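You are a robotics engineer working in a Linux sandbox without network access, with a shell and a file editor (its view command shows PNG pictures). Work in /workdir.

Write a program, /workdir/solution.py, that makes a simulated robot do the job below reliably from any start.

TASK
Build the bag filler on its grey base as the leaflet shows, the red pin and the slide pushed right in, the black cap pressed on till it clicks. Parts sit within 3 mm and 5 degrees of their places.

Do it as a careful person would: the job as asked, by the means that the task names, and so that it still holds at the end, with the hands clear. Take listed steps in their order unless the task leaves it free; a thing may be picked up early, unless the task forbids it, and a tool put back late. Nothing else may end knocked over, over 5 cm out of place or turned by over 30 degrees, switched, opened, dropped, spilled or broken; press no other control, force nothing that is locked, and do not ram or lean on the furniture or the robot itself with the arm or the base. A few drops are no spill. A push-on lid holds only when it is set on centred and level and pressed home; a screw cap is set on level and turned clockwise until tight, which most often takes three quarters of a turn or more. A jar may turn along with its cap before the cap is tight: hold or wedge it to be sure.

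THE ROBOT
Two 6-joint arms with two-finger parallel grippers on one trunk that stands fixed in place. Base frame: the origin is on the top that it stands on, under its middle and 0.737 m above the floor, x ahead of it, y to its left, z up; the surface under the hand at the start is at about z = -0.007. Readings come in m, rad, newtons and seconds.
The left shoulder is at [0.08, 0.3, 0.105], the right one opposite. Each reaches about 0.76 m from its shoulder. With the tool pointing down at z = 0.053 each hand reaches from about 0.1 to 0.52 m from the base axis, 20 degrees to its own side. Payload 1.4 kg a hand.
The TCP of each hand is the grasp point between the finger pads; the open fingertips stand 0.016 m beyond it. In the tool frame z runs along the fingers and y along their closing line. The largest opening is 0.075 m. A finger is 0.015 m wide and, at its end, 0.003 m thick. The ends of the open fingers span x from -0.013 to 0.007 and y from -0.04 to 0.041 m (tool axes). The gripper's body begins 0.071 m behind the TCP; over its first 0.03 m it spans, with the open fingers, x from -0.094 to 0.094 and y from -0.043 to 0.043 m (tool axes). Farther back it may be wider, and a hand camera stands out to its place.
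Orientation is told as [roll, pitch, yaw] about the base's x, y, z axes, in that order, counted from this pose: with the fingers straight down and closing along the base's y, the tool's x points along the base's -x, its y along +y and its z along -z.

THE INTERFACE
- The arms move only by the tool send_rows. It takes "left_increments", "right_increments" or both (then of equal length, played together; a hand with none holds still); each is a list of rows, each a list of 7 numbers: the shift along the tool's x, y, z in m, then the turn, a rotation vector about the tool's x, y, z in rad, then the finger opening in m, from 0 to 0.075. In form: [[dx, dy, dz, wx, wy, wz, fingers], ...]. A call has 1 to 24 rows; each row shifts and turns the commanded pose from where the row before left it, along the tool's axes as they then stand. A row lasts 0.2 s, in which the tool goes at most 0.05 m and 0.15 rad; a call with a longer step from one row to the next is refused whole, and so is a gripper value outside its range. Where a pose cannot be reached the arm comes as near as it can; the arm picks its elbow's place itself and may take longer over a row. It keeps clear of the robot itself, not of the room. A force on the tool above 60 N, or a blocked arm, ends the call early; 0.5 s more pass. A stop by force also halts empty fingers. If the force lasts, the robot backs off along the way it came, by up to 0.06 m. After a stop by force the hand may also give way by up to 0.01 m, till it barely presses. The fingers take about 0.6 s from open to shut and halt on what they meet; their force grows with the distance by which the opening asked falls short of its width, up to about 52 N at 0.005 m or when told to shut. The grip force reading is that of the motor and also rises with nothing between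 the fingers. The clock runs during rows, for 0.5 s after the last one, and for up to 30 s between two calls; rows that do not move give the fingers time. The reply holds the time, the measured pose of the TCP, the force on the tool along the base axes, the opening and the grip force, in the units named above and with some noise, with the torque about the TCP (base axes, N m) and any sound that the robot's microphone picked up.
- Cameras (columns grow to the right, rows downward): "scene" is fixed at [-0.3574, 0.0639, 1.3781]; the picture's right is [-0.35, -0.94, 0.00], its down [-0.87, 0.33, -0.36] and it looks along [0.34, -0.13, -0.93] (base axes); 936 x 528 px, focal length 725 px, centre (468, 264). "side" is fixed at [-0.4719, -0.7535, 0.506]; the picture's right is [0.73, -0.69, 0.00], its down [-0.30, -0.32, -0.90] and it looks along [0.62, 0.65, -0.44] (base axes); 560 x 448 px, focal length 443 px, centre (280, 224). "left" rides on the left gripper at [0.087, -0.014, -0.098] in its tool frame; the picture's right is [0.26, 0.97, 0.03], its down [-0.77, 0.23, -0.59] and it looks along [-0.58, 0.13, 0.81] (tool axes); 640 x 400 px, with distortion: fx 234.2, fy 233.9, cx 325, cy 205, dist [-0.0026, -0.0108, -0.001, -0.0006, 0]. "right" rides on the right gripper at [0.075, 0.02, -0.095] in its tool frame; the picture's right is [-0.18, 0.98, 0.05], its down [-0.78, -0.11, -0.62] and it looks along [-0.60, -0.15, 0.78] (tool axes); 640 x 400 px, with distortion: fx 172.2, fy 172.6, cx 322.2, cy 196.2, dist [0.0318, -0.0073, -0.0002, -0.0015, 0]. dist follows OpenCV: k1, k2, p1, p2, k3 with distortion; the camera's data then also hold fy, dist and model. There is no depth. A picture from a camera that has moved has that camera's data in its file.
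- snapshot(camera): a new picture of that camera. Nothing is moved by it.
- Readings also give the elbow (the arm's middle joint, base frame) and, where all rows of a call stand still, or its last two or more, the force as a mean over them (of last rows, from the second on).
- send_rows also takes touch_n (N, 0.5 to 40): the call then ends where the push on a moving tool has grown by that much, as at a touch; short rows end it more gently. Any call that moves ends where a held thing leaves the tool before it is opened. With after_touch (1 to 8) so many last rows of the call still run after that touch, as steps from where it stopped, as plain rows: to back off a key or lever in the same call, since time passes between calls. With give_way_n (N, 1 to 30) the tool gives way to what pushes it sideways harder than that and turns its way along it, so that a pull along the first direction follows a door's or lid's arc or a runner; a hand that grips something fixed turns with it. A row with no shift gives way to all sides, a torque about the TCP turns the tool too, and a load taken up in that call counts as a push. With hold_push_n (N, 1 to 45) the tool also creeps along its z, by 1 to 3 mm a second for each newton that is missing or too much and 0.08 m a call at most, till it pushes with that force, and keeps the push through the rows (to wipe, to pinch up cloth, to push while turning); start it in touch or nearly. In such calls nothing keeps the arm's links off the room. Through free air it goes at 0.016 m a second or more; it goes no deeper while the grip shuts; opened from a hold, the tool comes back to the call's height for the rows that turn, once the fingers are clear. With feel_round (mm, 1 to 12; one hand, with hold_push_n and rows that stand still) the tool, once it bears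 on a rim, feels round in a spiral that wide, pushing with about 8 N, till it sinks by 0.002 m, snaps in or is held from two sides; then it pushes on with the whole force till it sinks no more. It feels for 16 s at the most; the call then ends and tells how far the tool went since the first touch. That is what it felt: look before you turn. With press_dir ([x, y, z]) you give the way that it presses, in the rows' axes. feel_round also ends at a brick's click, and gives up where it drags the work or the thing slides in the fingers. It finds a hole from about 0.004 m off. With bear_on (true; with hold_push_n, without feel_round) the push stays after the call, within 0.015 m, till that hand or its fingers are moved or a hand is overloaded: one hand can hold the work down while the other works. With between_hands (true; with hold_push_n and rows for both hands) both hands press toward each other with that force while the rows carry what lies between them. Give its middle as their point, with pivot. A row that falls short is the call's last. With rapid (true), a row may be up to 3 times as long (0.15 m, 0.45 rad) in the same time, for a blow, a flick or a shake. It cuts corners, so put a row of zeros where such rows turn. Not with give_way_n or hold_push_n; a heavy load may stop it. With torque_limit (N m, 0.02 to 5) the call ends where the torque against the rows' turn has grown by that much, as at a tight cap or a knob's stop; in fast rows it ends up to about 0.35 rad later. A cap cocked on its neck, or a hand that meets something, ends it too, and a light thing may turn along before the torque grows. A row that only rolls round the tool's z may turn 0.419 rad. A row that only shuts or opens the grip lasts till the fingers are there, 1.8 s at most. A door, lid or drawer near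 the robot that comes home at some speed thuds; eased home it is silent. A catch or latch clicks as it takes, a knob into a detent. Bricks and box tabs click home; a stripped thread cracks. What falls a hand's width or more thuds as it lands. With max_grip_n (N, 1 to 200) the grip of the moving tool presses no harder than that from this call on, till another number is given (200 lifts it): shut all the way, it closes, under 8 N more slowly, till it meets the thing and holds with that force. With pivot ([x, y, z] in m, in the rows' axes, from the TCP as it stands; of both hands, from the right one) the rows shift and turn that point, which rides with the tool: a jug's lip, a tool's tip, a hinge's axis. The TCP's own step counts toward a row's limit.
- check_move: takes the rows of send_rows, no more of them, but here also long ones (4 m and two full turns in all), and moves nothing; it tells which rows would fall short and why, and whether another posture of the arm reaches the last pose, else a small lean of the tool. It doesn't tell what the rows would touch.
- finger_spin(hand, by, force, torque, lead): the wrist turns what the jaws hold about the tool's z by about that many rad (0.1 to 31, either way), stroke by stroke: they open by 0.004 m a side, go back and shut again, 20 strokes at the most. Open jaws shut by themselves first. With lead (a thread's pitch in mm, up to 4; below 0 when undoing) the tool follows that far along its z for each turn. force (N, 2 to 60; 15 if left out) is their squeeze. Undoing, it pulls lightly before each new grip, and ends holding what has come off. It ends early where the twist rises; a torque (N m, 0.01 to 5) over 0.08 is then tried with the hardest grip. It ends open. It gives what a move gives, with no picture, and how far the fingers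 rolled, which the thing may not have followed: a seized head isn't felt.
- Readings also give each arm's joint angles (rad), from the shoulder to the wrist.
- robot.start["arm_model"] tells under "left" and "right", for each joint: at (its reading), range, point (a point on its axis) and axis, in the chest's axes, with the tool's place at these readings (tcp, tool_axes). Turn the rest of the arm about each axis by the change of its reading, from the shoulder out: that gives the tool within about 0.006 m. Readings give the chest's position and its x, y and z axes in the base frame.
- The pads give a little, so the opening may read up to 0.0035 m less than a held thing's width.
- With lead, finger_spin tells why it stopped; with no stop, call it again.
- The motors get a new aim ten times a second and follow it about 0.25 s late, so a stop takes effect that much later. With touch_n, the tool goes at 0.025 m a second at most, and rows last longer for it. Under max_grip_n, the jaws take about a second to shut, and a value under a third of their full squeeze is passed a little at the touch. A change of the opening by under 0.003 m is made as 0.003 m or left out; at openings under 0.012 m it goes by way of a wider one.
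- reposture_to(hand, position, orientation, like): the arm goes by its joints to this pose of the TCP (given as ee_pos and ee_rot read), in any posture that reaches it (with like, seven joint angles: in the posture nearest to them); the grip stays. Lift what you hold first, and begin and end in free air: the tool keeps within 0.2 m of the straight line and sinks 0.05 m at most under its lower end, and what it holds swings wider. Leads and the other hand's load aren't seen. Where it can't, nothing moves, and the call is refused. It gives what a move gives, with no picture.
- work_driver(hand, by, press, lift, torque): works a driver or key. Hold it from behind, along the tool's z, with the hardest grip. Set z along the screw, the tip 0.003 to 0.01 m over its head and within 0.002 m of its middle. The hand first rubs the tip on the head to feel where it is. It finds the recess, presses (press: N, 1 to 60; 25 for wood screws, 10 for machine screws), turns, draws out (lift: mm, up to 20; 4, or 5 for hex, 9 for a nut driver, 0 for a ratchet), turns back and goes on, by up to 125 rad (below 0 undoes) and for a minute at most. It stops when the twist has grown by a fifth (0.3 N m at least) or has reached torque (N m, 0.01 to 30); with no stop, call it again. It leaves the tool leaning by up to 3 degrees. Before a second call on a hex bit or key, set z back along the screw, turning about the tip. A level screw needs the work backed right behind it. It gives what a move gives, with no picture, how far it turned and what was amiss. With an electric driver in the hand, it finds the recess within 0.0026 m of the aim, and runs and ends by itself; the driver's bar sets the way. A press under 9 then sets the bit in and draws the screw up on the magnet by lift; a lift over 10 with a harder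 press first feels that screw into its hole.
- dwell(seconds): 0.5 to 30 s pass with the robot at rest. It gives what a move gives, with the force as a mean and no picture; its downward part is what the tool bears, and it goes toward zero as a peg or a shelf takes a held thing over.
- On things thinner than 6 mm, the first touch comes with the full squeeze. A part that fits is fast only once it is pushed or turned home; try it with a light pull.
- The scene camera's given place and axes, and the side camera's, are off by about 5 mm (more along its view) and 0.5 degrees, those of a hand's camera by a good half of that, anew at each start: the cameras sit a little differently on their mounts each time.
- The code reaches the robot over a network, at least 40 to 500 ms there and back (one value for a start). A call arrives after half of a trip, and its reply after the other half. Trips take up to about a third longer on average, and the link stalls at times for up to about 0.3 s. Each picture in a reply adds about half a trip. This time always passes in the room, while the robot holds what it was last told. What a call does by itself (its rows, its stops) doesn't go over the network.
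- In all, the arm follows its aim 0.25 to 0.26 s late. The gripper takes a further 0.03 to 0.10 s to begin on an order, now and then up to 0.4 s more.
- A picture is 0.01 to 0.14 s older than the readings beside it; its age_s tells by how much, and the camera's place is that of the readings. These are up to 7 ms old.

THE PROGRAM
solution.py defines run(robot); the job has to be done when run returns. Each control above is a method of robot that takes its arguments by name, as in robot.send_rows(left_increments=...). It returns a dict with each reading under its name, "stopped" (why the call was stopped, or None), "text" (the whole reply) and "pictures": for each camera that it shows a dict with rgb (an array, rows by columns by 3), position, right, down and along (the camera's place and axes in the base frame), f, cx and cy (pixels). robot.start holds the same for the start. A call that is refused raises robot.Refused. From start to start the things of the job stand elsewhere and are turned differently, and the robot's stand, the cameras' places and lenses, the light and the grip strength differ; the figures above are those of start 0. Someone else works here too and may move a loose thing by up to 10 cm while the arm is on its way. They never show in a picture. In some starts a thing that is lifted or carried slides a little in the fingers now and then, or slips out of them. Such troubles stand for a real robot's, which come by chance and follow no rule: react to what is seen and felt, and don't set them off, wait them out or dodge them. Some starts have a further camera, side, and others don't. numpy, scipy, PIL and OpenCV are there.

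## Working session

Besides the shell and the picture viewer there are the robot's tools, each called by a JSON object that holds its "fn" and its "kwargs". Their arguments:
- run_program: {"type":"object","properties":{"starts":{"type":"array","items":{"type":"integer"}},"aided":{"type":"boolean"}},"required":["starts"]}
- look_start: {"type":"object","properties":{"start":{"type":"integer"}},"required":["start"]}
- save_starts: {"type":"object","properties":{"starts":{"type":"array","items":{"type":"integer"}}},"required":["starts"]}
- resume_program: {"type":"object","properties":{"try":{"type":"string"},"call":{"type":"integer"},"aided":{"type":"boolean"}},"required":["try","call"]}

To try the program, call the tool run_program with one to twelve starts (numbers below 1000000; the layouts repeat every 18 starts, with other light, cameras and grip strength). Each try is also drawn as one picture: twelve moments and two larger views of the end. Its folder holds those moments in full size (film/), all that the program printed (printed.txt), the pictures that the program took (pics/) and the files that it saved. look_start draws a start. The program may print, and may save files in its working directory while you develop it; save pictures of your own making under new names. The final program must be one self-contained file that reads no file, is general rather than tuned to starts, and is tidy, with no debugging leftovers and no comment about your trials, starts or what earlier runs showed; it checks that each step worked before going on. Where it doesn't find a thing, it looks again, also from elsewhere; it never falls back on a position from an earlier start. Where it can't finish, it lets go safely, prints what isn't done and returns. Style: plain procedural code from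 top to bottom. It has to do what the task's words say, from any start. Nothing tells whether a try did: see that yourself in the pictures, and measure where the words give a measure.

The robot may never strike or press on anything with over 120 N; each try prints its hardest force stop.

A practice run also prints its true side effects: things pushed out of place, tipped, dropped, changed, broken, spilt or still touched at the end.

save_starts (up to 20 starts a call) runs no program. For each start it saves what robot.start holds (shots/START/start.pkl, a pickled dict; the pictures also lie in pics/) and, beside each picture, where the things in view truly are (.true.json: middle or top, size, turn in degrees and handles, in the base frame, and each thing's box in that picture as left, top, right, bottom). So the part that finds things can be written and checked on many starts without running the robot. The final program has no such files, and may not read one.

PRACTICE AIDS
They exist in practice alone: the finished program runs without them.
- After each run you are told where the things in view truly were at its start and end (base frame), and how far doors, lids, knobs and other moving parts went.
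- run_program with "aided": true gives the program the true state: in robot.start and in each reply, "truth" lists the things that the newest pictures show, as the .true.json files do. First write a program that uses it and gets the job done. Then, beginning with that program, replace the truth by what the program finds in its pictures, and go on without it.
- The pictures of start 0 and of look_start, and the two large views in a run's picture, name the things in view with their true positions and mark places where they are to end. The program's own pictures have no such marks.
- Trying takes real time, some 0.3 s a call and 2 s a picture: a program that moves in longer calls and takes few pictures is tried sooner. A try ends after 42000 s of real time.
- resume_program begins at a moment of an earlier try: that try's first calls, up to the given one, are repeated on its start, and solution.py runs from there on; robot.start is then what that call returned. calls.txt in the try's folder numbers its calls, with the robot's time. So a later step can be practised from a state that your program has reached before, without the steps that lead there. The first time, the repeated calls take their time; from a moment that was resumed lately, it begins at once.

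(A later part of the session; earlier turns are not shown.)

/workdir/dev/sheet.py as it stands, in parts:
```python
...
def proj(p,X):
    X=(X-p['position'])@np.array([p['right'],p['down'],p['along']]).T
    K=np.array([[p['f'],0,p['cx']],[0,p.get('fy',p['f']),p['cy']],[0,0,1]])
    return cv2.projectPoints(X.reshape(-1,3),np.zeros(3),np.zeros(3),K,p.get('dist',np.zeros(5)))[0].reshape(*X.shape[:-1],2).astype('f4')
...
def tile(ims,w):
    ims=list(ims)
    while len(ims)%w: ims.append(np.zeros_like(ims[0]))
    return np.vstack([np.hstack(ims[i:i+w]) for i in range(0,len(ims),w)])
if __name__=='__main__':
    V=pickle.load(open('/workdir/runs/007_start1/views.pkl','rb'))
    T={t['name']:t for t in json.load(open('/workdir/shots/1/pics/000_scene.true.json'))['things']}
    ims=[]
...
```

View /workdir/v/b.png

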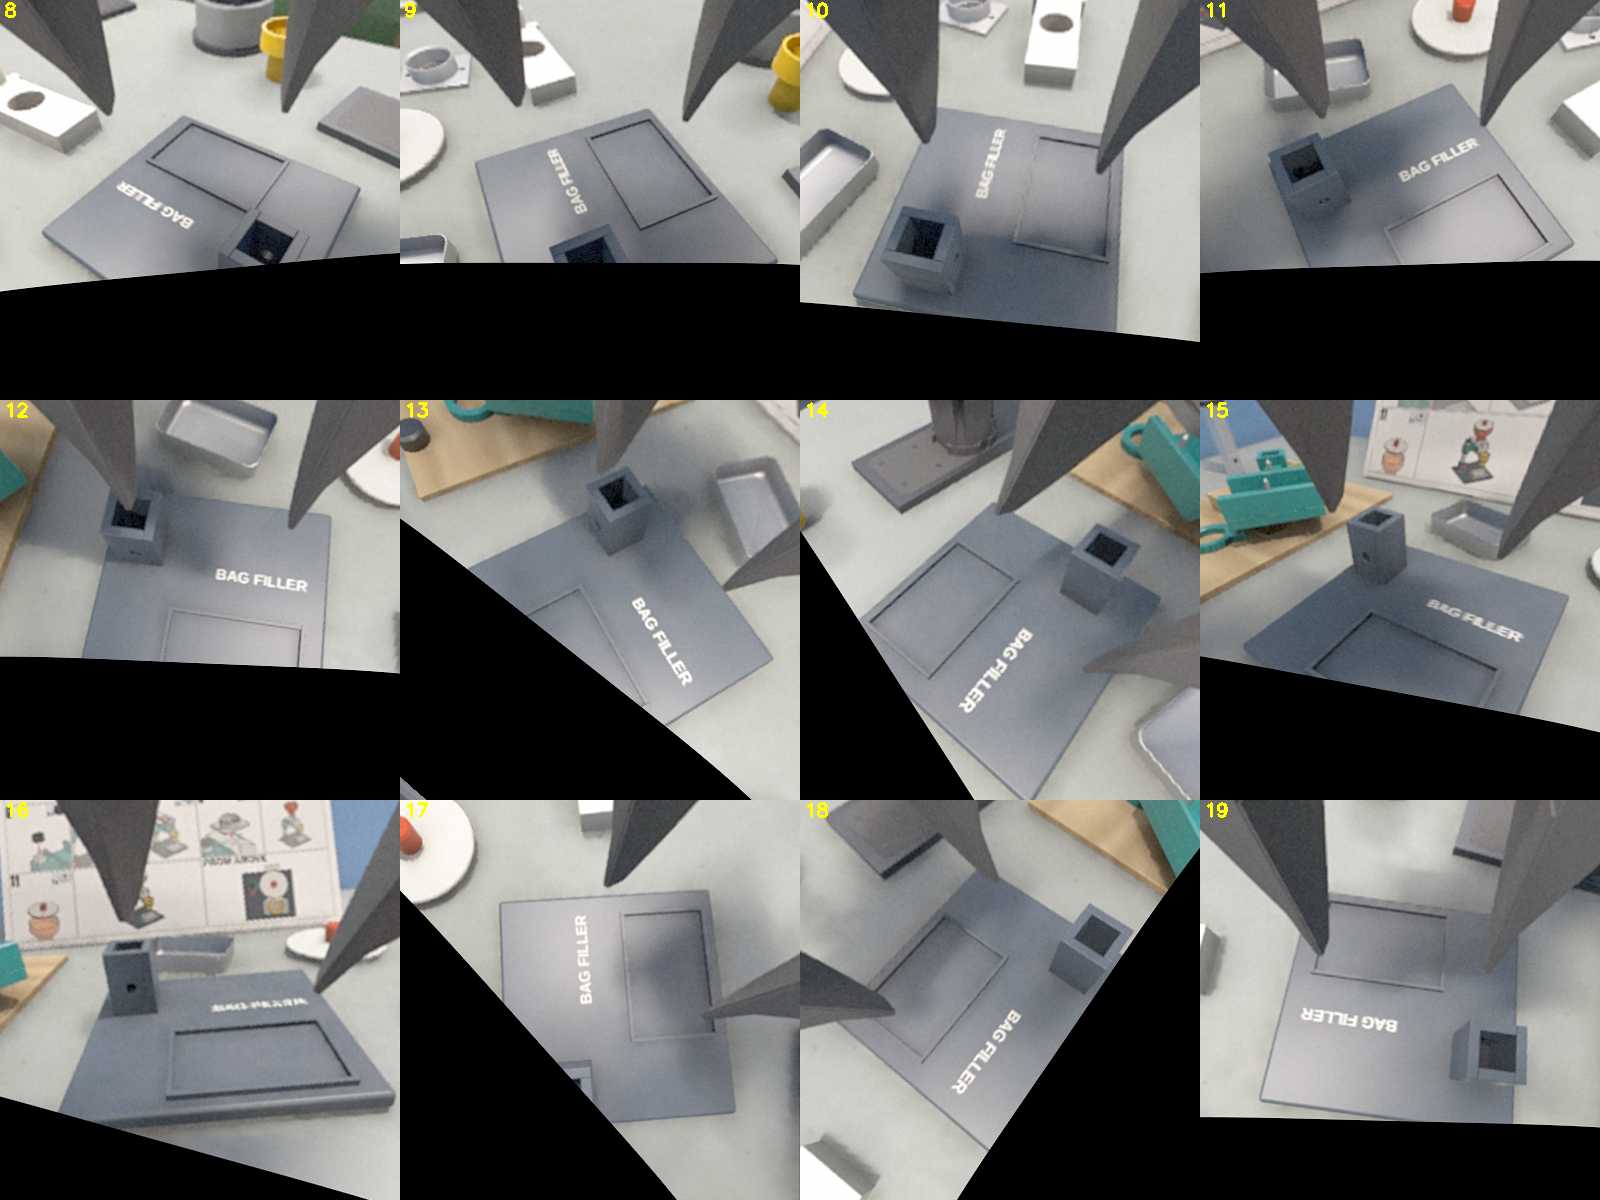

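View /workdir/v/c.png

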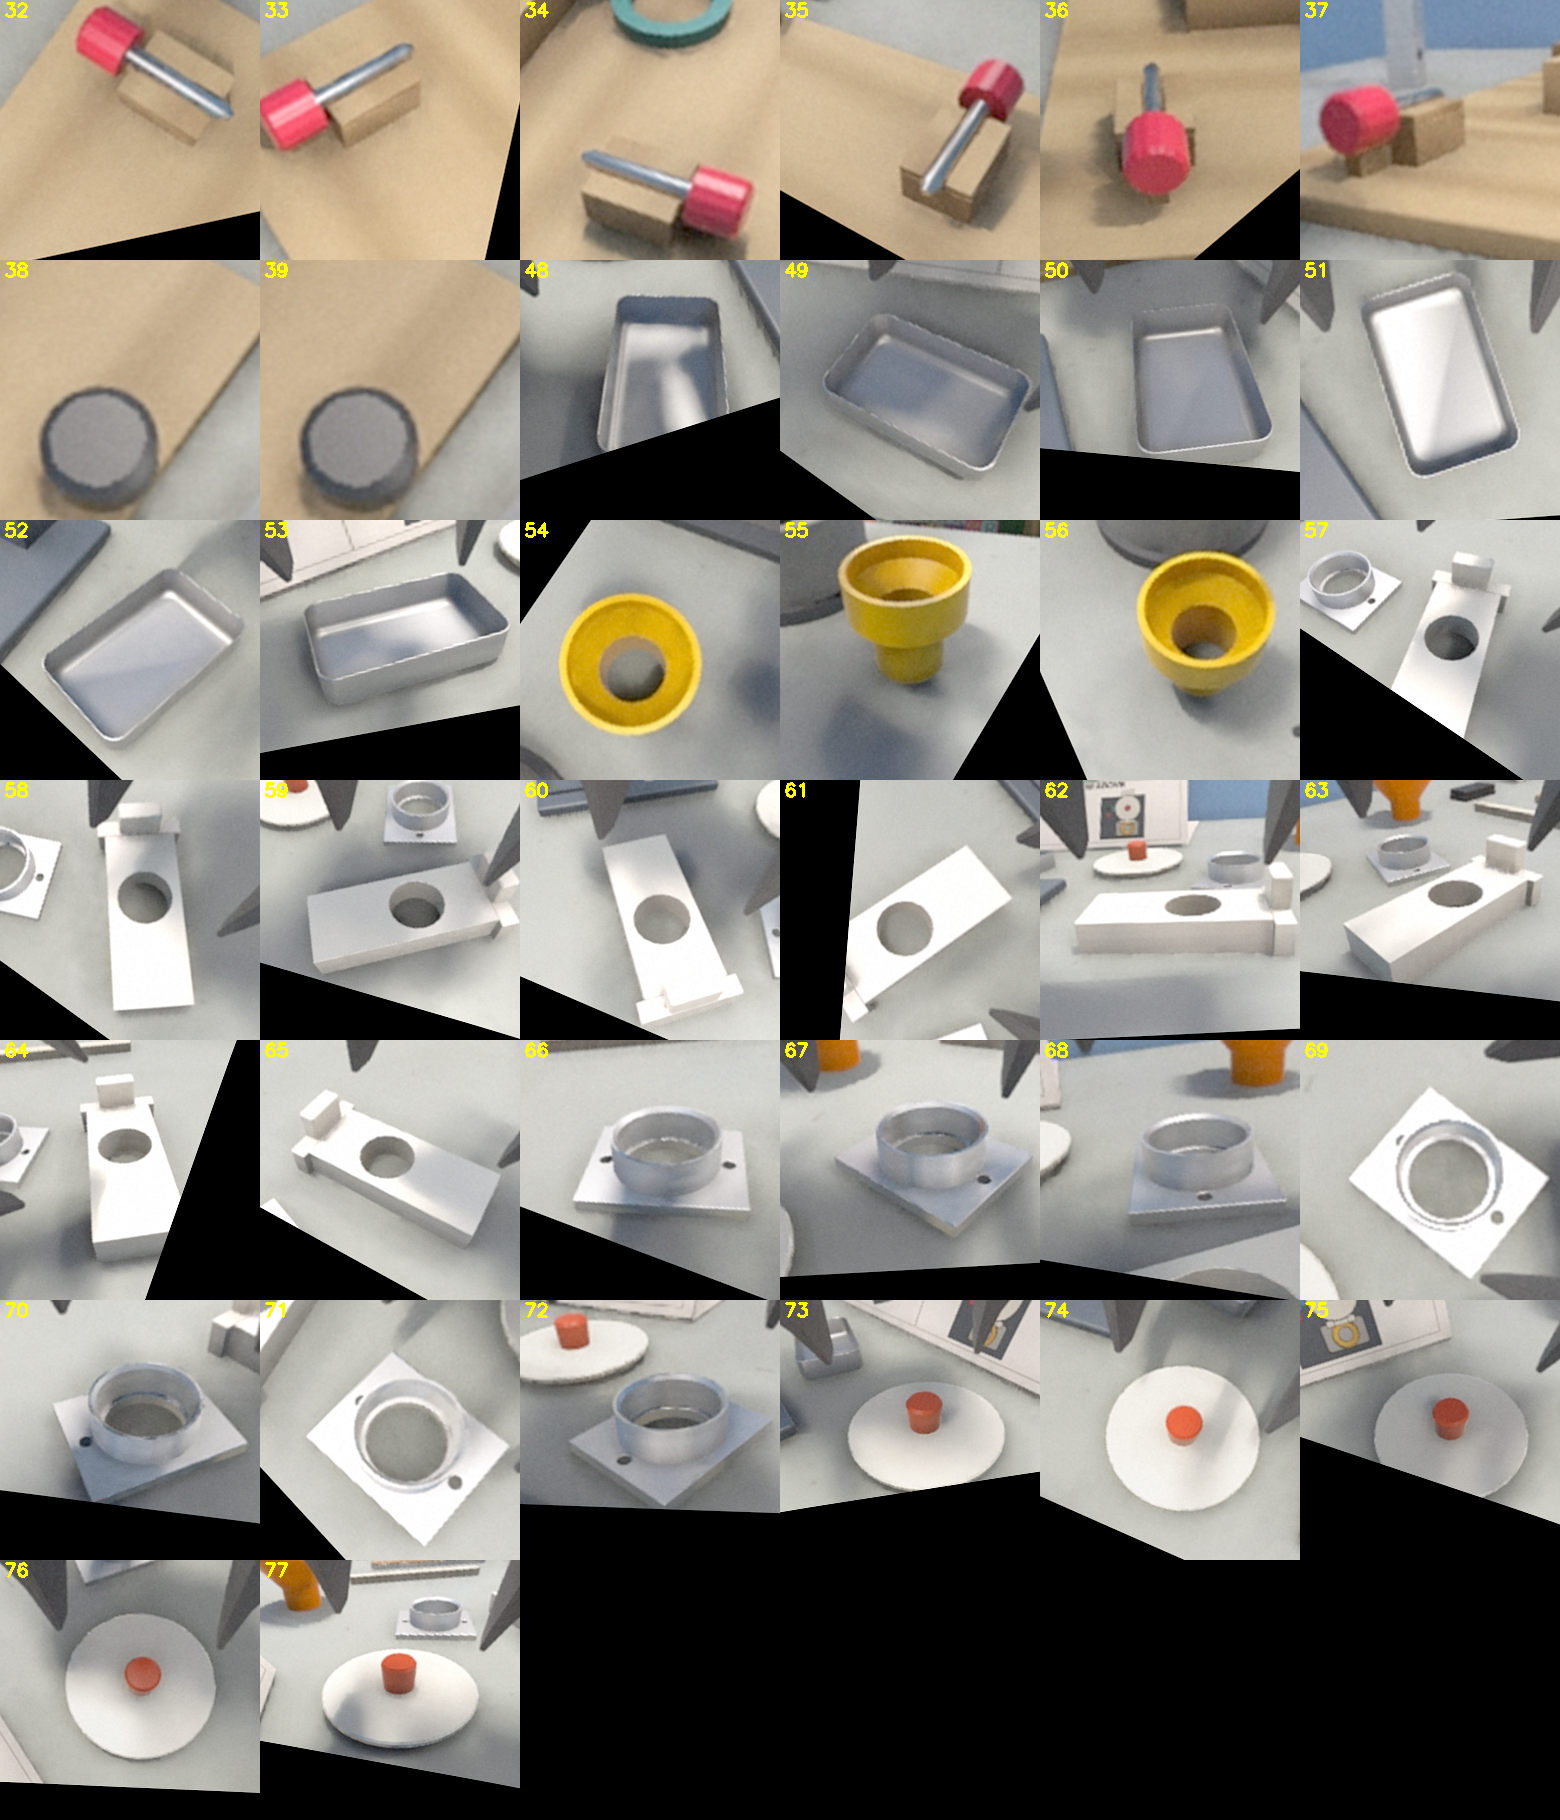

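View /workdir/v/a.png

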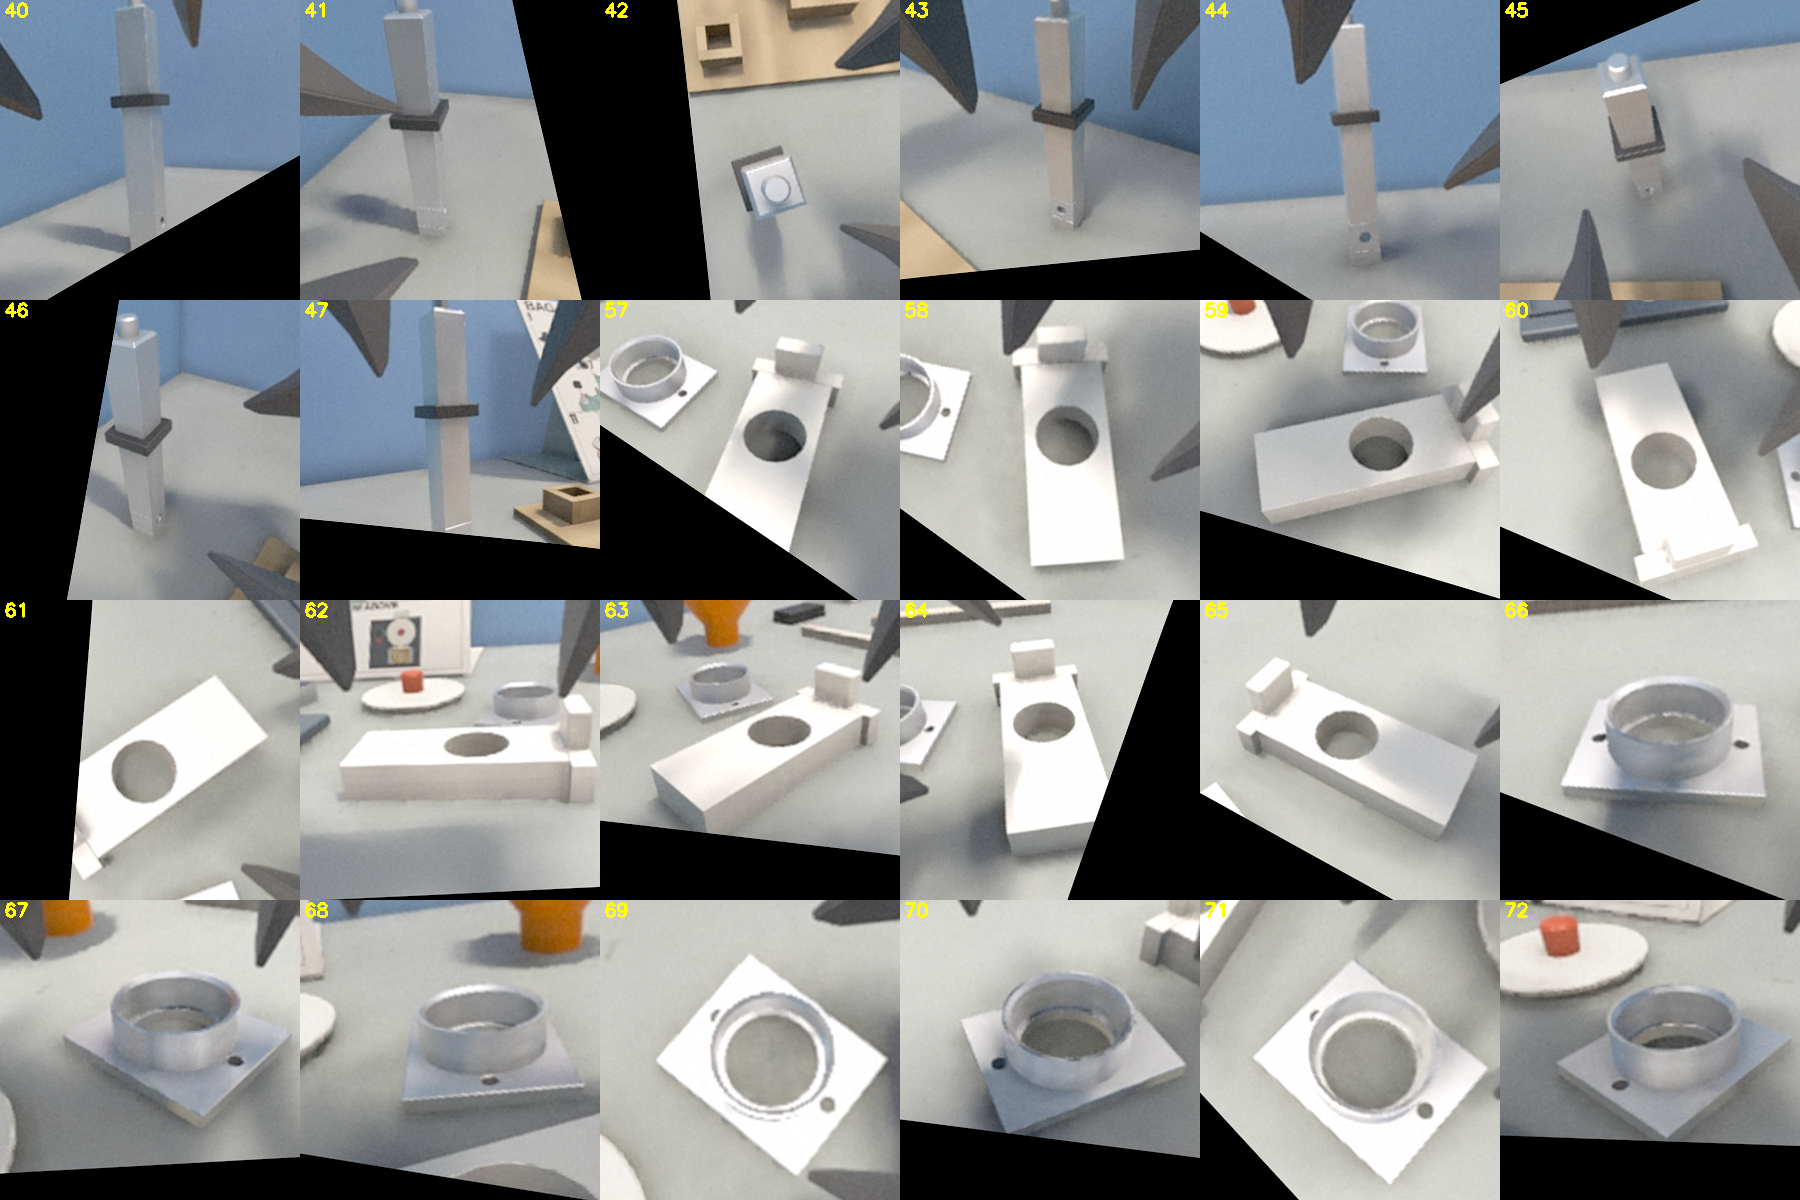

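```bash
cd /workdir
cat > dev/p1_solids.py <<'E'
# ---------------------------------------------------------------- poses

def turn(axis, angle):
    """Pose that turns about the x, y or z axis (0, 1, 2)."""
    return pose_of(Rotation.from_rotvec(np.eye(3)[axis] * angle).as_matrix())


def shift(x, y=None, z=None):
    return pose_of(np.eye(3), x if y is None else (x, y, z))


def pose_of(axes, origin=(0, 0, 0)):
    pose = np.eye(4)
    pose[:3, :3], pose[:3, 3] = axes, origin
    return pose


def inv(pose):
    return np.linalg.inv(pose)


def apply(pose, points):
    return np.asarray(points) @ pose[:3, :3].T + pose[:3, 3]


def unit(vectors):
    return vectors / np.maximum(np.linalg.norm(vectors, axis=-1, keepdims=True), 1e-12)


def nudged(pose, step):
    """The pose shifted by step[:3] and turned about its own origin by step[3:], in outer axes."""
    return pose_of(Rotation.from_rotvec(step[3:]).as_matrix() @ pose[:3, :3], pose[:3, 3] + step[:3])


def between(pose, other):
    """The step that nudges pose into other."""
    return np.r_[other[:3, 3] - pose[:3, 3], Rotation.from_matrix(other[:3, :3] @ pose[:3, :3].T).as_rotvec()]


# ---------------------------------------------------------------- solids

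def box(x0, x1, y0, y1, z0, z1):
    return np.array([[x, y, z] for x in (x0, x1) for y in (y0, y1) for z in (z0, z1)], float)


def frame(x, y, inner_x, inner_y, wall, z0, z1):
    """Four walls round an opening with the given half widths."""
    a, b = inner_x + wall, inner_y + wall
    return [box(x - a, x - inner_x, y - b, y + b, z0, z1), box(x + inner_x, x + a, y - b, y + b, z0, z1),
            box(x - a, x + a, y - b, y - inner_y, z0, z1), box(x - a, x + a, y + inner_y, y + b, z0, z1)]


def ring(centre, radius, axis=2, spacing=2.0, start=0.0, end=2 * np.pi):
    """Points and tangents along a circle."""
    count = int(max(10 * (end - start) / (2 * np.pi), radius * (end - start) / spacing) + 1.37)
    angle = start + (end - start) * (np.arange(count) + 0.5) / count
    u, v = np.eye(3)[(axis + 1) % 3], np.eye(3)[(axis + 2) % 3]
    cos, sin = np.cos(angle)[:, None], np.sin(angle)[:, None]
    return np.add(centre, radius * (cos * u + sin * v)), cos * v - sin * u


def line(a, b, spacing=2.0):
    """Points and tangents along a straight edge."""
    a, b = np.asarray(a, float), np.asarray(b, float)
    count = int(np.linalg.norm(b - a) / spacing + 0.87) or 1
    return a + (b - a) * ((np.arange(count) + 0.5) / count)[:, None], np.tile(unit(b - a), (count, 1))


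def solid(blocks=(), turned=(), marks=(), spacing=2.0, plain=False):
    """A body of convex blocks (corner lists) and turned pieces (x, y, outline of radius and height).

    Sizes are given in mm. Marks are further visible edges with the way they face; plain blocks show no edges."""
    planes, edges = [], []
    for corners in blocks:
        faces = np.unique(ConvexHull(corners).equations.round(9), axis=0)
        planes.append(faces)
        on = np.abs(corners @ faces[:, :3].T + faces[:, 3]) < 1e-4
        edges += [line(corners[i], corners[j], spacing) for j in range(len(corners)) for i in range(j)
                  if not plain and (on[i] & on[j]).sum() > 1]
    cones = []
    for x, y, outline in turned:
        for (r0, z0), (r1, z1) in zip(outline, outline[1:] + outline[:1]):
            if r0 > 0:
                edges.append(ring((x, y, z0), r0, 2, spacing))
            if r0 > 0 or r1 > 0:
                cones.append((x, y, r0, z0, r1, z1 + 1e-3 * (z1 == z0)))
    most = max([len(p) for p in planes] + [1])
    body = {"planes": np.array([np.resize(p, (most, 4)) for p in planes]).reshape(-1, most, 4) * [1, 1, 1, MM],
            "cones": np.array(cones).reshape(-1, 6) * MM, "spacing": spacing * MM,
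            "turned": [(np.array([x, y]) * MM, np.array(outline) * MM) for x, y, outline in turned]}
    points, tangents, outward = np.zeros((3, 0, 3))
    if edges:
        points, tangents = np.vstack([e[0] for e in edges]) * MM, np.vstack([e[1] for e in edges])
        u = unit(np.cross(tangents, [0.31, 0.53, 0.79]))
        angle = np.arange(24)[:, None, None] * np.pi / 12
        around = np.cos(angle) * u + np.sin(angle) * np.cross(tangents, u)
        free = distance(body, (points + 0.3 * MM * around).reshape(-1, 3)).reshape(24, -1) > 0
        keep = (np.abs(free.sum(0) - 12) > 1) & (free.sum(0) > 2)
        keep[[max(pair) for pair in cKDTree(points).query_pairs(0.3 * MM)]] = False
        points, tangents, outward = points[keep], tangents[keep], unit((around * free[..., None]).sum(0))[keep]
    body["points"] = np.vstack([points] + [m[0] * MM for m, _ in marks])
    body["tangents"] = np.vstack([tangents] + [m[1] for m, _ in marks])
    body["outward"] = np.vstack([outward] + [np.broadcast_to(facing, m[0].shape) for m, facing in marks])
    hull = [c for c in blocks] + [ring((x, y, z), r, 2, r / 3 + 1)[0] for x, y, outline in turned for r, z in outline]
    body["corners"] = np.vstack(hull) * MM
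    body["middle"] = (body["corners"].min(0) + body["corners"].max(0)) / 2
    body["radius"] = np.linalg.norm(body["corners"] - body["middle"], axis=1).max()
    return body


def distance(body, points):
    """Signed distance of points from the body, a little too small near the corners of blocks."""
    result = np.full(len(points), np.inf)
    for planes in body["planes"]:
        height = planes[:, :3] @ points.T + planes[:, 3:]
        result = np.minimum(result, height.max(0))
    for centre, outline in body["turned"]:
        r, z = np.linalg.norm(points[:, :2] - centre, axis=1), points[:, 2]
        nearest, inside = np.full(len(points), np.inf), np.zeros(len(points), bool)
        for (r0, z0), (r1, z1) in zip(outline, np.roll(outline, -1, 0)):
            if r0 > 0 or r1 > 0:
                t = np.clip(((r - r0) * (r1 - r0) + (z - z0) * (z1 - z0)) / ((r1 - r0) ** 2 + (z1 - z0) ** 2), 0, 1)
                nearest = np.minimum(nearest, np.hypot(r - r0 - t * (r1 - r0), z - z0 - t * (z1 - z0)))
                if z0 != z1:
                    inside ^= ((z0 > z) != (z1 > z)) & (r < r0 + (z - z0) * (r1 - r0) / (z1 - z0))
        result = np.minimum(result, np.where(inside, -nearest, nearest))
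    return result


def first_hit(body, eye, rays):
    """How far along each ray from the eye the body begins, in lengths of that ray; inf where it is missed."""
    result = np.full(len(rays), np.inf)
    along = rays @ (body["middle"] - eye)
    near = np.sum((body["middle"] - eye) ** 2) - along ** 2 / np.sum(rays ** 2, 1) < body["radius"] ** 2 * 1.05
    rays, hit = rays[near], result[near]
    with np.errstate(divide="ignore", invalid="ignore"):
        if len(body["planes"]):
            rate = body["planes"][..., :3] @ rays.T + 1e-15
            t = -(body["planes"] @ np.r_[eye, 1])[..., None] / rate
            enter, leave = np.where(rate < 0, t, 0).max(1), np.where(rate > 0, t, np.inf).min(1)
            hit = np.where(enter < leave, enter, np.inf).min(0)
        if len(body["cones"]):
            x, y, r0, z0, r1, z1 = body["cones"].T[..., None]
            slope = (r1 - r0) / (z1 - z0)
            r, dr = r0 + slope * (eye[2] - z0), slope * rays[:, 2]
            a = rays[:, 0] ** 2 + rays[:, 1] ** 2 - dr ** 2
            b = (eye[0] - x) * rays[:, 0] + (eye[1] - y) * rays[:, 1] - r * dr
            root = np.sqrt(b ** 2 - a * ((eye[0] - x) ** 2 + (eye[1] - y) ** 2 - r ** 2))
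            for t in ((-b - root) / a, (-b + root) / a):
                z = eye[2] + t * rays[:, 2]
                hit = np.minimum(hit, np.where((t > 0) & ((z - z0) * (z - z1) <= 0), t, np.inf).min(0))
    result[near] = hit
    return result


def all_edges(body, eye):
    """Points, tangents and outward directions of the sharp edges and of the round outlines seen from the eye."""
    points, tangents, outward = [body["points"]], [body["tangents"]], [body["outward"]]
    for x, y, r0, z0, r1, z1 in body["cones"]:
        normal = unit(np.array([z1 - z0, r0 - r1]))
        if normal[0] > 0.05:
            cos = (normal[0] * r0 + normal[1] * (z0 - eye[2])) / (normal[0] * np.hypot(eye[0] - x, eye[1] - y) + 1e-9)
            for side in (-1, 1) if abs(cos) < 1 else ():
                angle = np.arctan2(eye[1] - y, eye[0] - x) + side * np.arccos(cos)
                c, s = np.cos(angle), np.sin(angle)
                p, t = line((x + r0 * c, y + r0 * s, z0), (x + r1 * c, y + r1 * s, z1), body["spacing"])
                points.append(p)
                tangents.append(t)
                outward.append(np.tile([normal[0] * c, normal[0] * s, normal[1]], (len(p), 1)))
    return np.vstack(points), np.vstack(tangents), np.vstack(outward)


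def unhidden(eye, points, things):
    """Which of the points the eye sees past the things, a list of (body, pose)."""
    seen = np.ones(len(points), bool)
    for body, pose in things:
        seen[seen] = first_hit(body, apply(inv(pose), eye), (points[seen] - eye) @ pose[:3, :3]) > 1
    return seen


E
cat > dev/p0_head.py <<'E'
"""Builds the bag filler: dish, column, pin, head, cap, spout, slide, cover, hopper and lid, in the leaflet's order."""
import cv2
import numpy as np
from scipy.spatial import ConvexHull, cKDTree
from scipy.spatial.transform import Rotation

MM = 0.001


E
cat > dev/shapes_par.py <<'E'
# parametric part models (dev only), sizes in mm
PAR=dict(
 base=dict(t=10.,sx=-57.,sy=36.,si=10.8,sw=5.,fx=19.,fy=-44.,fa=46.5,fb=29.5,fw=2.5,fh=13.,hz=32.,hr=3.7),
 dish=dict(r=9.,t=1.),
 column=dict(w=10.,c0=92.,c1=98.,top=158.,sr=5.,hz=22.,hr=3.7),
 pin=dict(h=16.,sr=3.,tip=5.,tr=1.),
 head=dict(si=10.8,sw=5.,s0=22.,s1=62.,aw=10.,a0=22.,a1=52.,cx=76.,ci=23.,co=31.,y0=-45.,y1=45.,f0=22.,f1=30.,w1=54.,px=28.,pr=2.3,ry=-80.,ro=25.,ri=18.,rt=7.,hw=12.,h0=-46.,h1=-40.),
 cap=dict(ch=1.5),
 spout=dict(tr=16.,ti=14.,sh=30.,ri=24.,d1=44.,d0=32.),
 slide=dict(w=22.,t=22.,y0=-58.,c=12.,hw=12.,h0=-57.,h1=-47.,hr=16.),
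 cover=dict(t=6.,ro=24.,ri=20.5,hi=17.,px=29.,pr=3.),
 hopper=dict(nr=20.,nh=20.,ch=55.,ri=46.,ni=17.),
 lid=dict(p=4.,pr=45.,t=8.,k0=9.,k1=10.5),
)
def make(n,p):
    from types import SimpleNamespace
    p=SimpleNamespace(**p); Z=(0,0,1)
    if n=='base':
        o=p.si+p.sw
        return solid([box(-85,85,-82,82,0,p.t)]+frame(p.sx,p.sy,p.si,p.si,p.sw,p.t,60)+frame(p.fx,p.fy,p.fa,p.fb,p.fw,p.t,p.fh),
            marks=[(ring((p.sx,p.sy+s*o,p.hz),p.hr,1),(0,s,0)) for s in (-1,1)],spacing=3)
    if n=='dish':
        m=[]
        for z,d,f in ((20,p.t/2,Z),(0,0,None)):
            a,b=45-p.r,28-p.r; r=p.r-d
            for k,(sx,sy) in enumerate(((1,1),(-1,1),(-1,-1),(1,-1))):
                e=ring((sx*a,sy*b,z),r,2,2,k*np.pi/2,(k+1)*np.pi/2); m.append((e,f or np.cross(e[1],Z)))
            for s in (-1,1):
                m.append((line((-a,s*(b+r),z),(a,s*(b+r),z)),f or (0,s,0))); m.append((line((s*(a+r),-b,z),(s*(a+r),b,z)),f or (s,0,0)))
        c=p.r*0.6
        oct_=lambda z0,z1,x,y:np.array([[sx*u,sy*v,z] for sx in(-1,1) for sy in(-1,1) for u,v in((x,y-c),(x-c,y)) for z in(z0,z1)],float)
        return solid([oct_(0,19.9,44.5,27.5)],marks=m,plain=True)
    if n=='column':
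        return solid([box(-p.w,p.w,-p.w,p.w,0,p.top),box(-15,15,-15,15,p.c0,p.c1)],[(0,0,[(0,p.top),(p.sr,p.top),(p.sr,168),(0,168)])],
            marks=[(ring((0,s*p.w,p.hz),p.hr,1),(0,s,0)) for s in (-1,1)])
    if n=='pin':
        return solid(turned=[(0,0,[(0,0),(9,0),(9,p.h),(p.sr,p.h),(p.sr,54-p.tip),(p.tr,54),(0,54)])],spacing=1.5)
    if n=='head':
        o=p.si+p.sw
        return solid(frame(0,0,p.si,p.si,p.sw,p.s0,p.s1)+[box(o,p.cx-p.co,-p.aw,p.aw,p.a0,p.a1),box(p.cx-p.co,p.cx+p.co,p.y0,p.y1,p.f0,p.f1),
            box(p.cx-p.co,p.cx-p.ci,p.y0,p.y1,p.f1,p.w1),box(p.cx+p.ci,p.cx+p.co,p.y0,p.y1,p.f1,p.w1),
            box(p.cx-p.hw,p.cx+p.hw,p.h0,p.h1,0,p.f0),box(p.cx-p.hw,p.cx+p.hw,p.ry+p.ri+2,p.h0,0,p.rt)],
            [(p.cx,p.ry,[(p.ri,0),(p.ro,0),(p.ro,p.rt),(p.ri,p.rt)])]+[(p.cx+s*p.px,0,[(0,p.w1),(p.pr,p.w1),(p.pr,63),(0,64)]) for s in(-1,1)],spacing=2.5)
    if n=='cap': return solid(turned=[(0,0,[(0,0),(14,0),(14,14-p.ch),(14-p.ch,14),(0,14)])],spacing=1.5)
    if n=='spout': return solid(turned=[(0,0,[(p.ti,0),(p.tr,0),(p.tr,p.sh),(27,p.sh),(27,54),(p.ri,54),(p.ri,p.d1),(p.ti,p.d0)])])
    if n=='slide':
        return solid([box(-p.w,p.w,p.y0+p.c,p.y0+126,0,p.t),box(-29,29,p.y0,p.y0+p.c,0,p.t),box(-p.hw,p.hw,p.h0,p.h1,p.t,42)],marks=[(ring((0,0,p.t),p.hr),Z),(ring((0,0,0),p.hr),(0,0,-1))])
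    if n=='cover':
        return solid([box(-36,36,-30,30,0,p.t)],[(0,0,[(p.ri,p.t),(p.ro,p.t),(p.ro,22),(p.ri,22)])],marks=[(ring((0,0,p.t),p.hi),Z)]+[(ring((s*p.px,0,p.t),p.pr),Z) for s in(-1,1)])
    if n=='hopper': return solid(turned=[(0,0,[(p.ni,0),(p.nr,0),(p.nr,p.nh),(48,p.ch),(48,84),(p.ri,84),(p.ri,p.ch+1),(p.ni,p.nh+1)])],spacing=3)
    if n=='lid': return solid(turned=[(0,0,[(0,0),(p.pr,0),(p.pr,p.p),(49,p.p),(49,p.t),(p.k0,p.t),(p.k1,28),(0,28)])],spacing=2.5)
TRUE={'base':'filler base','dish':'spill dish','column':'filler column','pin':'red locking pin','head':'filler head','cap':'column cap','spout':'bag spout','slide':'portion slide','cover':'slide cover','hopper':'cracker hopper','lid':'hopper lid'}
def true_pose(n,body,t):
    R=turn(2,np.radians(t['yaw']))
    if n=='pin': R=R@turn(0,-np.pi/2)
    return shift(t['centre'])@R@shift(-body['middle'])
E
cat > dev/p3a_cam.py <<'E'
# ---------------------------------------------------------------- pictures

def view_of(picture):
    """A picture with its lens and the pose of its camera as reported."""
    axes = np.array([picture["right"], picture["down"], picture["along"]], float).T
    rgb = picture["rgb"].astype(np.float32)
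    return {"rgb": rgb, "tone": np.sqrt(cv2.GaussianBlur(rgb, (0, 0), 0.6) + 8) * 8,
            "pose": pose_of(Rotation.from_matrix(axes).as_matrix(), picture["position"]),
            "f": np.array([picture["f"], picture.get("fy", picture["f"])]),
            "centre": np.array([picture["cx"], picture["cy"]]) - 0.5, "dist": picture.get("dist", np.zeros(5))}


def project(view, points):
    """Pixels of points given in the camera's frame."""
    k1, k2, p1, p2, k3 = view["dist"]
    depth = np.maximum(points[..., 2], 1e-4)
    x, y = points[..., 0] / depth, points[..., 1] / depth
    r2 = np.minimum(x * x + y * y, 6.0)
    gain = 1 + r2 * (k1 + r2 * (k2 + r2 * k3))
    bent = np.stack([x * gain + 2 * p1 * x * y + p2 * (r2 + 2 * x * x),
                     y * gain + 2 * p2 * x * y + p1 * (r2 + 2 * y * y)], -1)
    return bent * view["f"] + view["centre"]


def in_picture(view, pixels, border=3):
    return np.all((pixels > border) & (pixels < np.array(view["rgb"].shape[1::-1]) - 1 - border), -1)


def sample(image, pixels):
    pixels = np.clip(pixels, -9999, 9999).astype(np.float32)
    return cv2.remap(image, pixels[..., 0], pixels[..., 1], cv2.INTER_CUBIC, borderMode=cv2.BORDER_REPLICATE)


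def edge_offsets(view, pixels, normals, span):
    """Along each normal: the offsets, in pixels, of the edges in the picture, and their strengths from 0 to 1."""
    steps = np.arange(-span - 1, span + 1.01, 0.5)
    along = normals[:, ::-1] * [1, -1]
    colours = sum(sample(view["tone"], (pixels + side * along)[:, None] + steps[:, None] * normals[:, None])
                  for side in (-1.2, 0, 1.2)) / 3
    slope = np.linalg.norm(colours[:, 2:] - colours[:, :-2], axis=2)
    left, middle, right = slope[:, :-2], slope[:, 1:-1], slope[:, 2:]
    peak = (middle > left) & (middle >= right)
    offsets = steps[2:-2] + 0.25 * np.clip((left - right) / np.minimum(left - 2 * middle + right, -1e-6), -1, 1)
    return offsets, peak * middle ** 2 / (middle ** 2 + 3.0 ** 2)


E
cat > dev/ba.py <<'E'
import pickle,json,sys,os
for f in ('p0_head','p1_solids','p3a_cam','shapes_par'): exec(open(f'/workdir/dev/{f}.py').read())
from sheet import tile
np.set_printoptions(precision=2,suppress=True,linewidth=200)
V=[v for v in pickle.load(open('/workdir/runs/007_start1/views.pkl','rb')) if v['name']!='grip']
T={t['name']:t for t in json.load(open('/workdir/shots/1/pics/000_scene.true.json'))['things']}
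views=[view_of(v['pic']) for v in V]
B={n:make(n,PAR[n]) for n in PAR}
POSE={n:true_pose(n,B[n],T[TRUE[n]]) for n in PAR}
CAM=[v['pose'] for v in views]
dark=np.max([cv2.GaussianBlur(v['rgb'],(0,0),1).min(2) for v in views],0)
sd=np.std([np.log(cv2.GaussianBlur(v['rgb'],(0,0),1)[...,2]/cv2.GaussianBlur(v['rgb'],(0,0),1)[...,0].clip(1)+1e-3) for v in views],0)
MASK=cv2.dilate(cv2.morphologyEx((sd<0.12).astype('u1'),cv2.MORPH_OPEN,np.ones((3,3))),np.ones((9,9)))>0
MASK[:150]=False
def seen(i,n,cam=None):
    cam=CAM[i] if cam is None else cam
    eye=apply(inv(POSE[n]),cam[:3,3]); P,Tn,O=all_edges(B[n],eye)
    M=inv(cam)@POSE[n]; X=apply(M,P); uv=project(views[i],X)
    ok=in_picture(views[i],uv)&(X[:,2]>0.02)
    ok[ok]=~MASK[uv[ok,1].astype(int),uv[ok,0].astype(int)]
    ok[ok]=unhidden(cam[:3,3],apply(POSE[n],P[ok]+0.25*MM*O[ok]),[(B[k],POSE[k]) for k in B])
    t=unit(project(views[i],apply(M,P+1e-4*Tn))-uv)
    return ok,P,uv,t[:,::-1]*[1,-1],eye
def overlay(i,n,size,px,pts=True):
    c=apply(POSE[n],B[n]['middle']); e=CAM[i][:3,3]; z=unit(c-e); x=unit(np.cross(z,[0,0,1])); y=np.cross(z,x)
    a,b=np.meshgrid(*[np.linspace(-size/2,size/2,px)]*2)
    im=sample(views[i]['rgb'],project(views[i],apply(inv(CAM[i]),c+a[...,None]*x+b[...,None]*y)))
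    im=((im.clip(0,255)/255)**0.65*255).astype('u1')[...,::-1].copy()
    ok,P,*_=seen(i,n); d=apply(POSE[n],P[ok])-e; d=d/(d@z)[:,None]*np.linalg.norm(c-e)
    for u,v in zip(d@x,d@y):
        if pts: cv2.circle(im,(int(((u/size+.5)*(px-1))*16),int(((v/size+.5)*(px-1))*16)),14,(255,0,255),-1,cv2.LINE_AA,4)
    cv2.putText(im,str(i),(4,16),0,0.6,(0,255,255),2)
    return im
def pick(off,st,r,sig):
    w=st*np.exp(-0.5*((off-r[:,None])/sig)**2); j=w.argmax(1); k=np.arange(len(j))
    return off[k,j],w[k,j]
def coarse(i):
    best=(-1,)
    S=[(n,seen(i,n)) for n in B]
    P=np.vstack([apply(POSE[n],s[1][s[0]]) for n,s in S]); N=np.vstack([s[3][s[0]] for n,s in S])
    k=np.random.default_rng(0).permutation(len(P))[:500]; P,N=P[k],N[k]
    g=cv2.GaussianBlur(views[i]['tone'],(0,0),1.2); gx,gy=cv2.Sobel(g,-1,1,0)/8,cv2.Sobel(g,-1,0,1)/8
    xx,xy,yy=[cv2.GaussianBlur((a*b).sum(2),(0,0),1) for a,b in((gx,gx),(gx,gy),(gy,gy))]
    m=xx+yy+4; A,Bq=(xx-yy)/m,2*xy/m; c2,s2=N[:,0]**2-N[:,1]**2,2*N[:,0]*N[:,1]
    G=np.radians(np.array([[a,b,c] for a in np.arange(-7,7.1,.5) for b in np.arange(-7,7.1,.5) for c in np.arange(-4,4.1,2)]))
    Rm=Rotation.from_rotvec(G).as_matrix(); X=apply(inv(CAM[i]),P)
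    uv=project(views[i],X@Rm).round().astype(int); u,v=uv[...,0].clip(0,639),uv[...,1].clip(0,399)
    sc=(A[v,u]*c2+Bq[v,u]*s2).mean(1); j=sc.argmax(); CAM[i]=CAM[i]@pose_of(Rm[j])
def solve(sig,shape,free=()):
    names=list(B); keys=[(n,k) for n in shape for k in PAR[n] if (n,k) not in free]
    N=6*len(V)+3*len(names)+len(keys); H=np.zeros((N,N)); g=np.zeros(N); tot=[]
    D={}
    for n,k in keys:
        for e in (1e-3,-1e-3):
            b=make(n,{**PAR[n],k:PAR[n][k]+e})
            if len(b['points'])==len(B[n]['points']): D[n,k]=b,e;break
    for i in range(len(V)):
        for m,n in enumerate(names):
            ok,P,uv,nr,eye=seen(i,n)
            if ok.sum()<10 or np.linalg.norm(eye)>0.4: continue
            uv,nr=uv[ok],nr[ok]; off,st=edge_offsets(views[i],uv,nr,int(2.5*sig)+1); r,w=pick(off,st,np.zeros(len(uv)),sig)
            tot.append(w); f=lambda cam,po,Q:((project(views[i],apply(inv(cam)@po,Q[ok]))-uv)*nr).sum(1)
            J=[f(nudged(CAM[i],e*1e-6),POSE[n],P)/1e-6 for e in np.eye(6)]+[f(CAM[i],nudged(POSE[n],e*1e-6),P)/1e-6 for e in np.eye(6)[[0,1,5]]]
            idx=list(range(6*i,6*i+6))+list(range(6*len(V)+3*m,6*len(V)+3*m+3))
            for j,key in enumerate(keys):
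                if key[0]==n and key in D:
                    Q=all_edges(D[key][0],eye)[0]
                    if len(Q)==len(P): d=f(CAM[i],POSE[n],Q)/D[key][1]; J.append(np.where(abs(d)<20,d,0)); idx.append(6*len(V)+3*len(names)+j)
            J=np.array(J).T; H[np.ix_(idx,idx)]+=J.T@(J*w[:,None]); g[idx]+=J.T@(w*r)
        W=1/np.array([.01]*3+[.06]*3)**2; s=slice(6*i,6*i+6); H[s,s]+=np.diag(W); g[s]+=W*between(CAM[i],views[i]['pose'])
    for m,n in enumerate(names):
        s=slice(6*len(V)+3*m,6*len(V)+3*m+3); W=1/np.array([.0003,.0003,.003])**2*(1 if shape else 100); H[s,s]+=np.diag(W); g[s]+=W*between(POSE[n],true_pose(n,B[n],T[TRUE[n]]))[[0,1,5]]
    for j in range(N-len(keys),N): H[j,j]+=2
    x=np.linalg.solve(H,g)*1.3
    for i in range(len(V)): CAM[i]=nudged(CAM[i],x[6*i:6*i+6])
    for m,n in enumerate(names):
        d=x[6*len(V)+3*m:][:3]; POSE[n]=nudged(POSE[n],np.array([d[0],d[1],0,0,0,d[2]]))
    for j,(n,k) in enumerate(keys): PAR[n][k]+=float(x[N-len(keys)+j])
    for n in shape: B[n]=make(n,PAR[n])
    return np.concatenate(tot).mean()
def save(): pickle.dump((CAM,POSE,PAR),open('/workdir/dev/ba.pkl','wb'))
def load():
    c,p,q=pickle.load(open('/workdir/dev/ba.pkl','rb')); CAM[:]=c; POSE.update(p)
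    for n in q: PAR[n].update({k:v for k,v in q[n].items() if k in PAR[n]}); B[n]=make(n,PAR[n])
def show(): 
    for n in PAR: print(n,' '.join('%s=%.1f'%kv for kv in PAR[n].items()))
def sheet(spec,px,w):
    ims=[overlay(i,n,B[n]['radius']*2.05+0.004,px) for n,I in spec for i in I]; cv2.imwrite('/workdir/v/a.png',tile(ims,w))
E
cd dev; cat > /tmp/t.py <<'E'
from ba import *
import time;t=time.time()
for i in range(len(V)): coarse(i)
print(time.time()-t)
for s in (4,3,3,2,2,2): print(round(solve(s,[]),3),end=' ')
save(); print(time.time()-t)
sheet([('base',[7,9]),('head',[12,16,18,19]),('slide',[51]),('cover',[58]),('spout',[47]),('column',[35]),('lid',[69]),('pin',[25])],330,4)
E
PYTHONPATH=. python3 /tmp/t.py
```

```text
Traceback (most recent call last):
  File "/tmp/t.py", line 1, in <module>
    from ba import *
  File "/workdir/dev/ba.py", line 2, in <module>
    for f in ('p0_head','p1_solids','p3a_cam','shapes_par'): exec(open(f'/workdir/dev/{f}.py').read())
                                                             ~~~~^^^^^^^^^^^^^^^^^^^^^^^^^^^^^^^^^^^^^
  File "<string>", line 2, in <module>
ModuleNotFoundError: No module named 'cv2'
```

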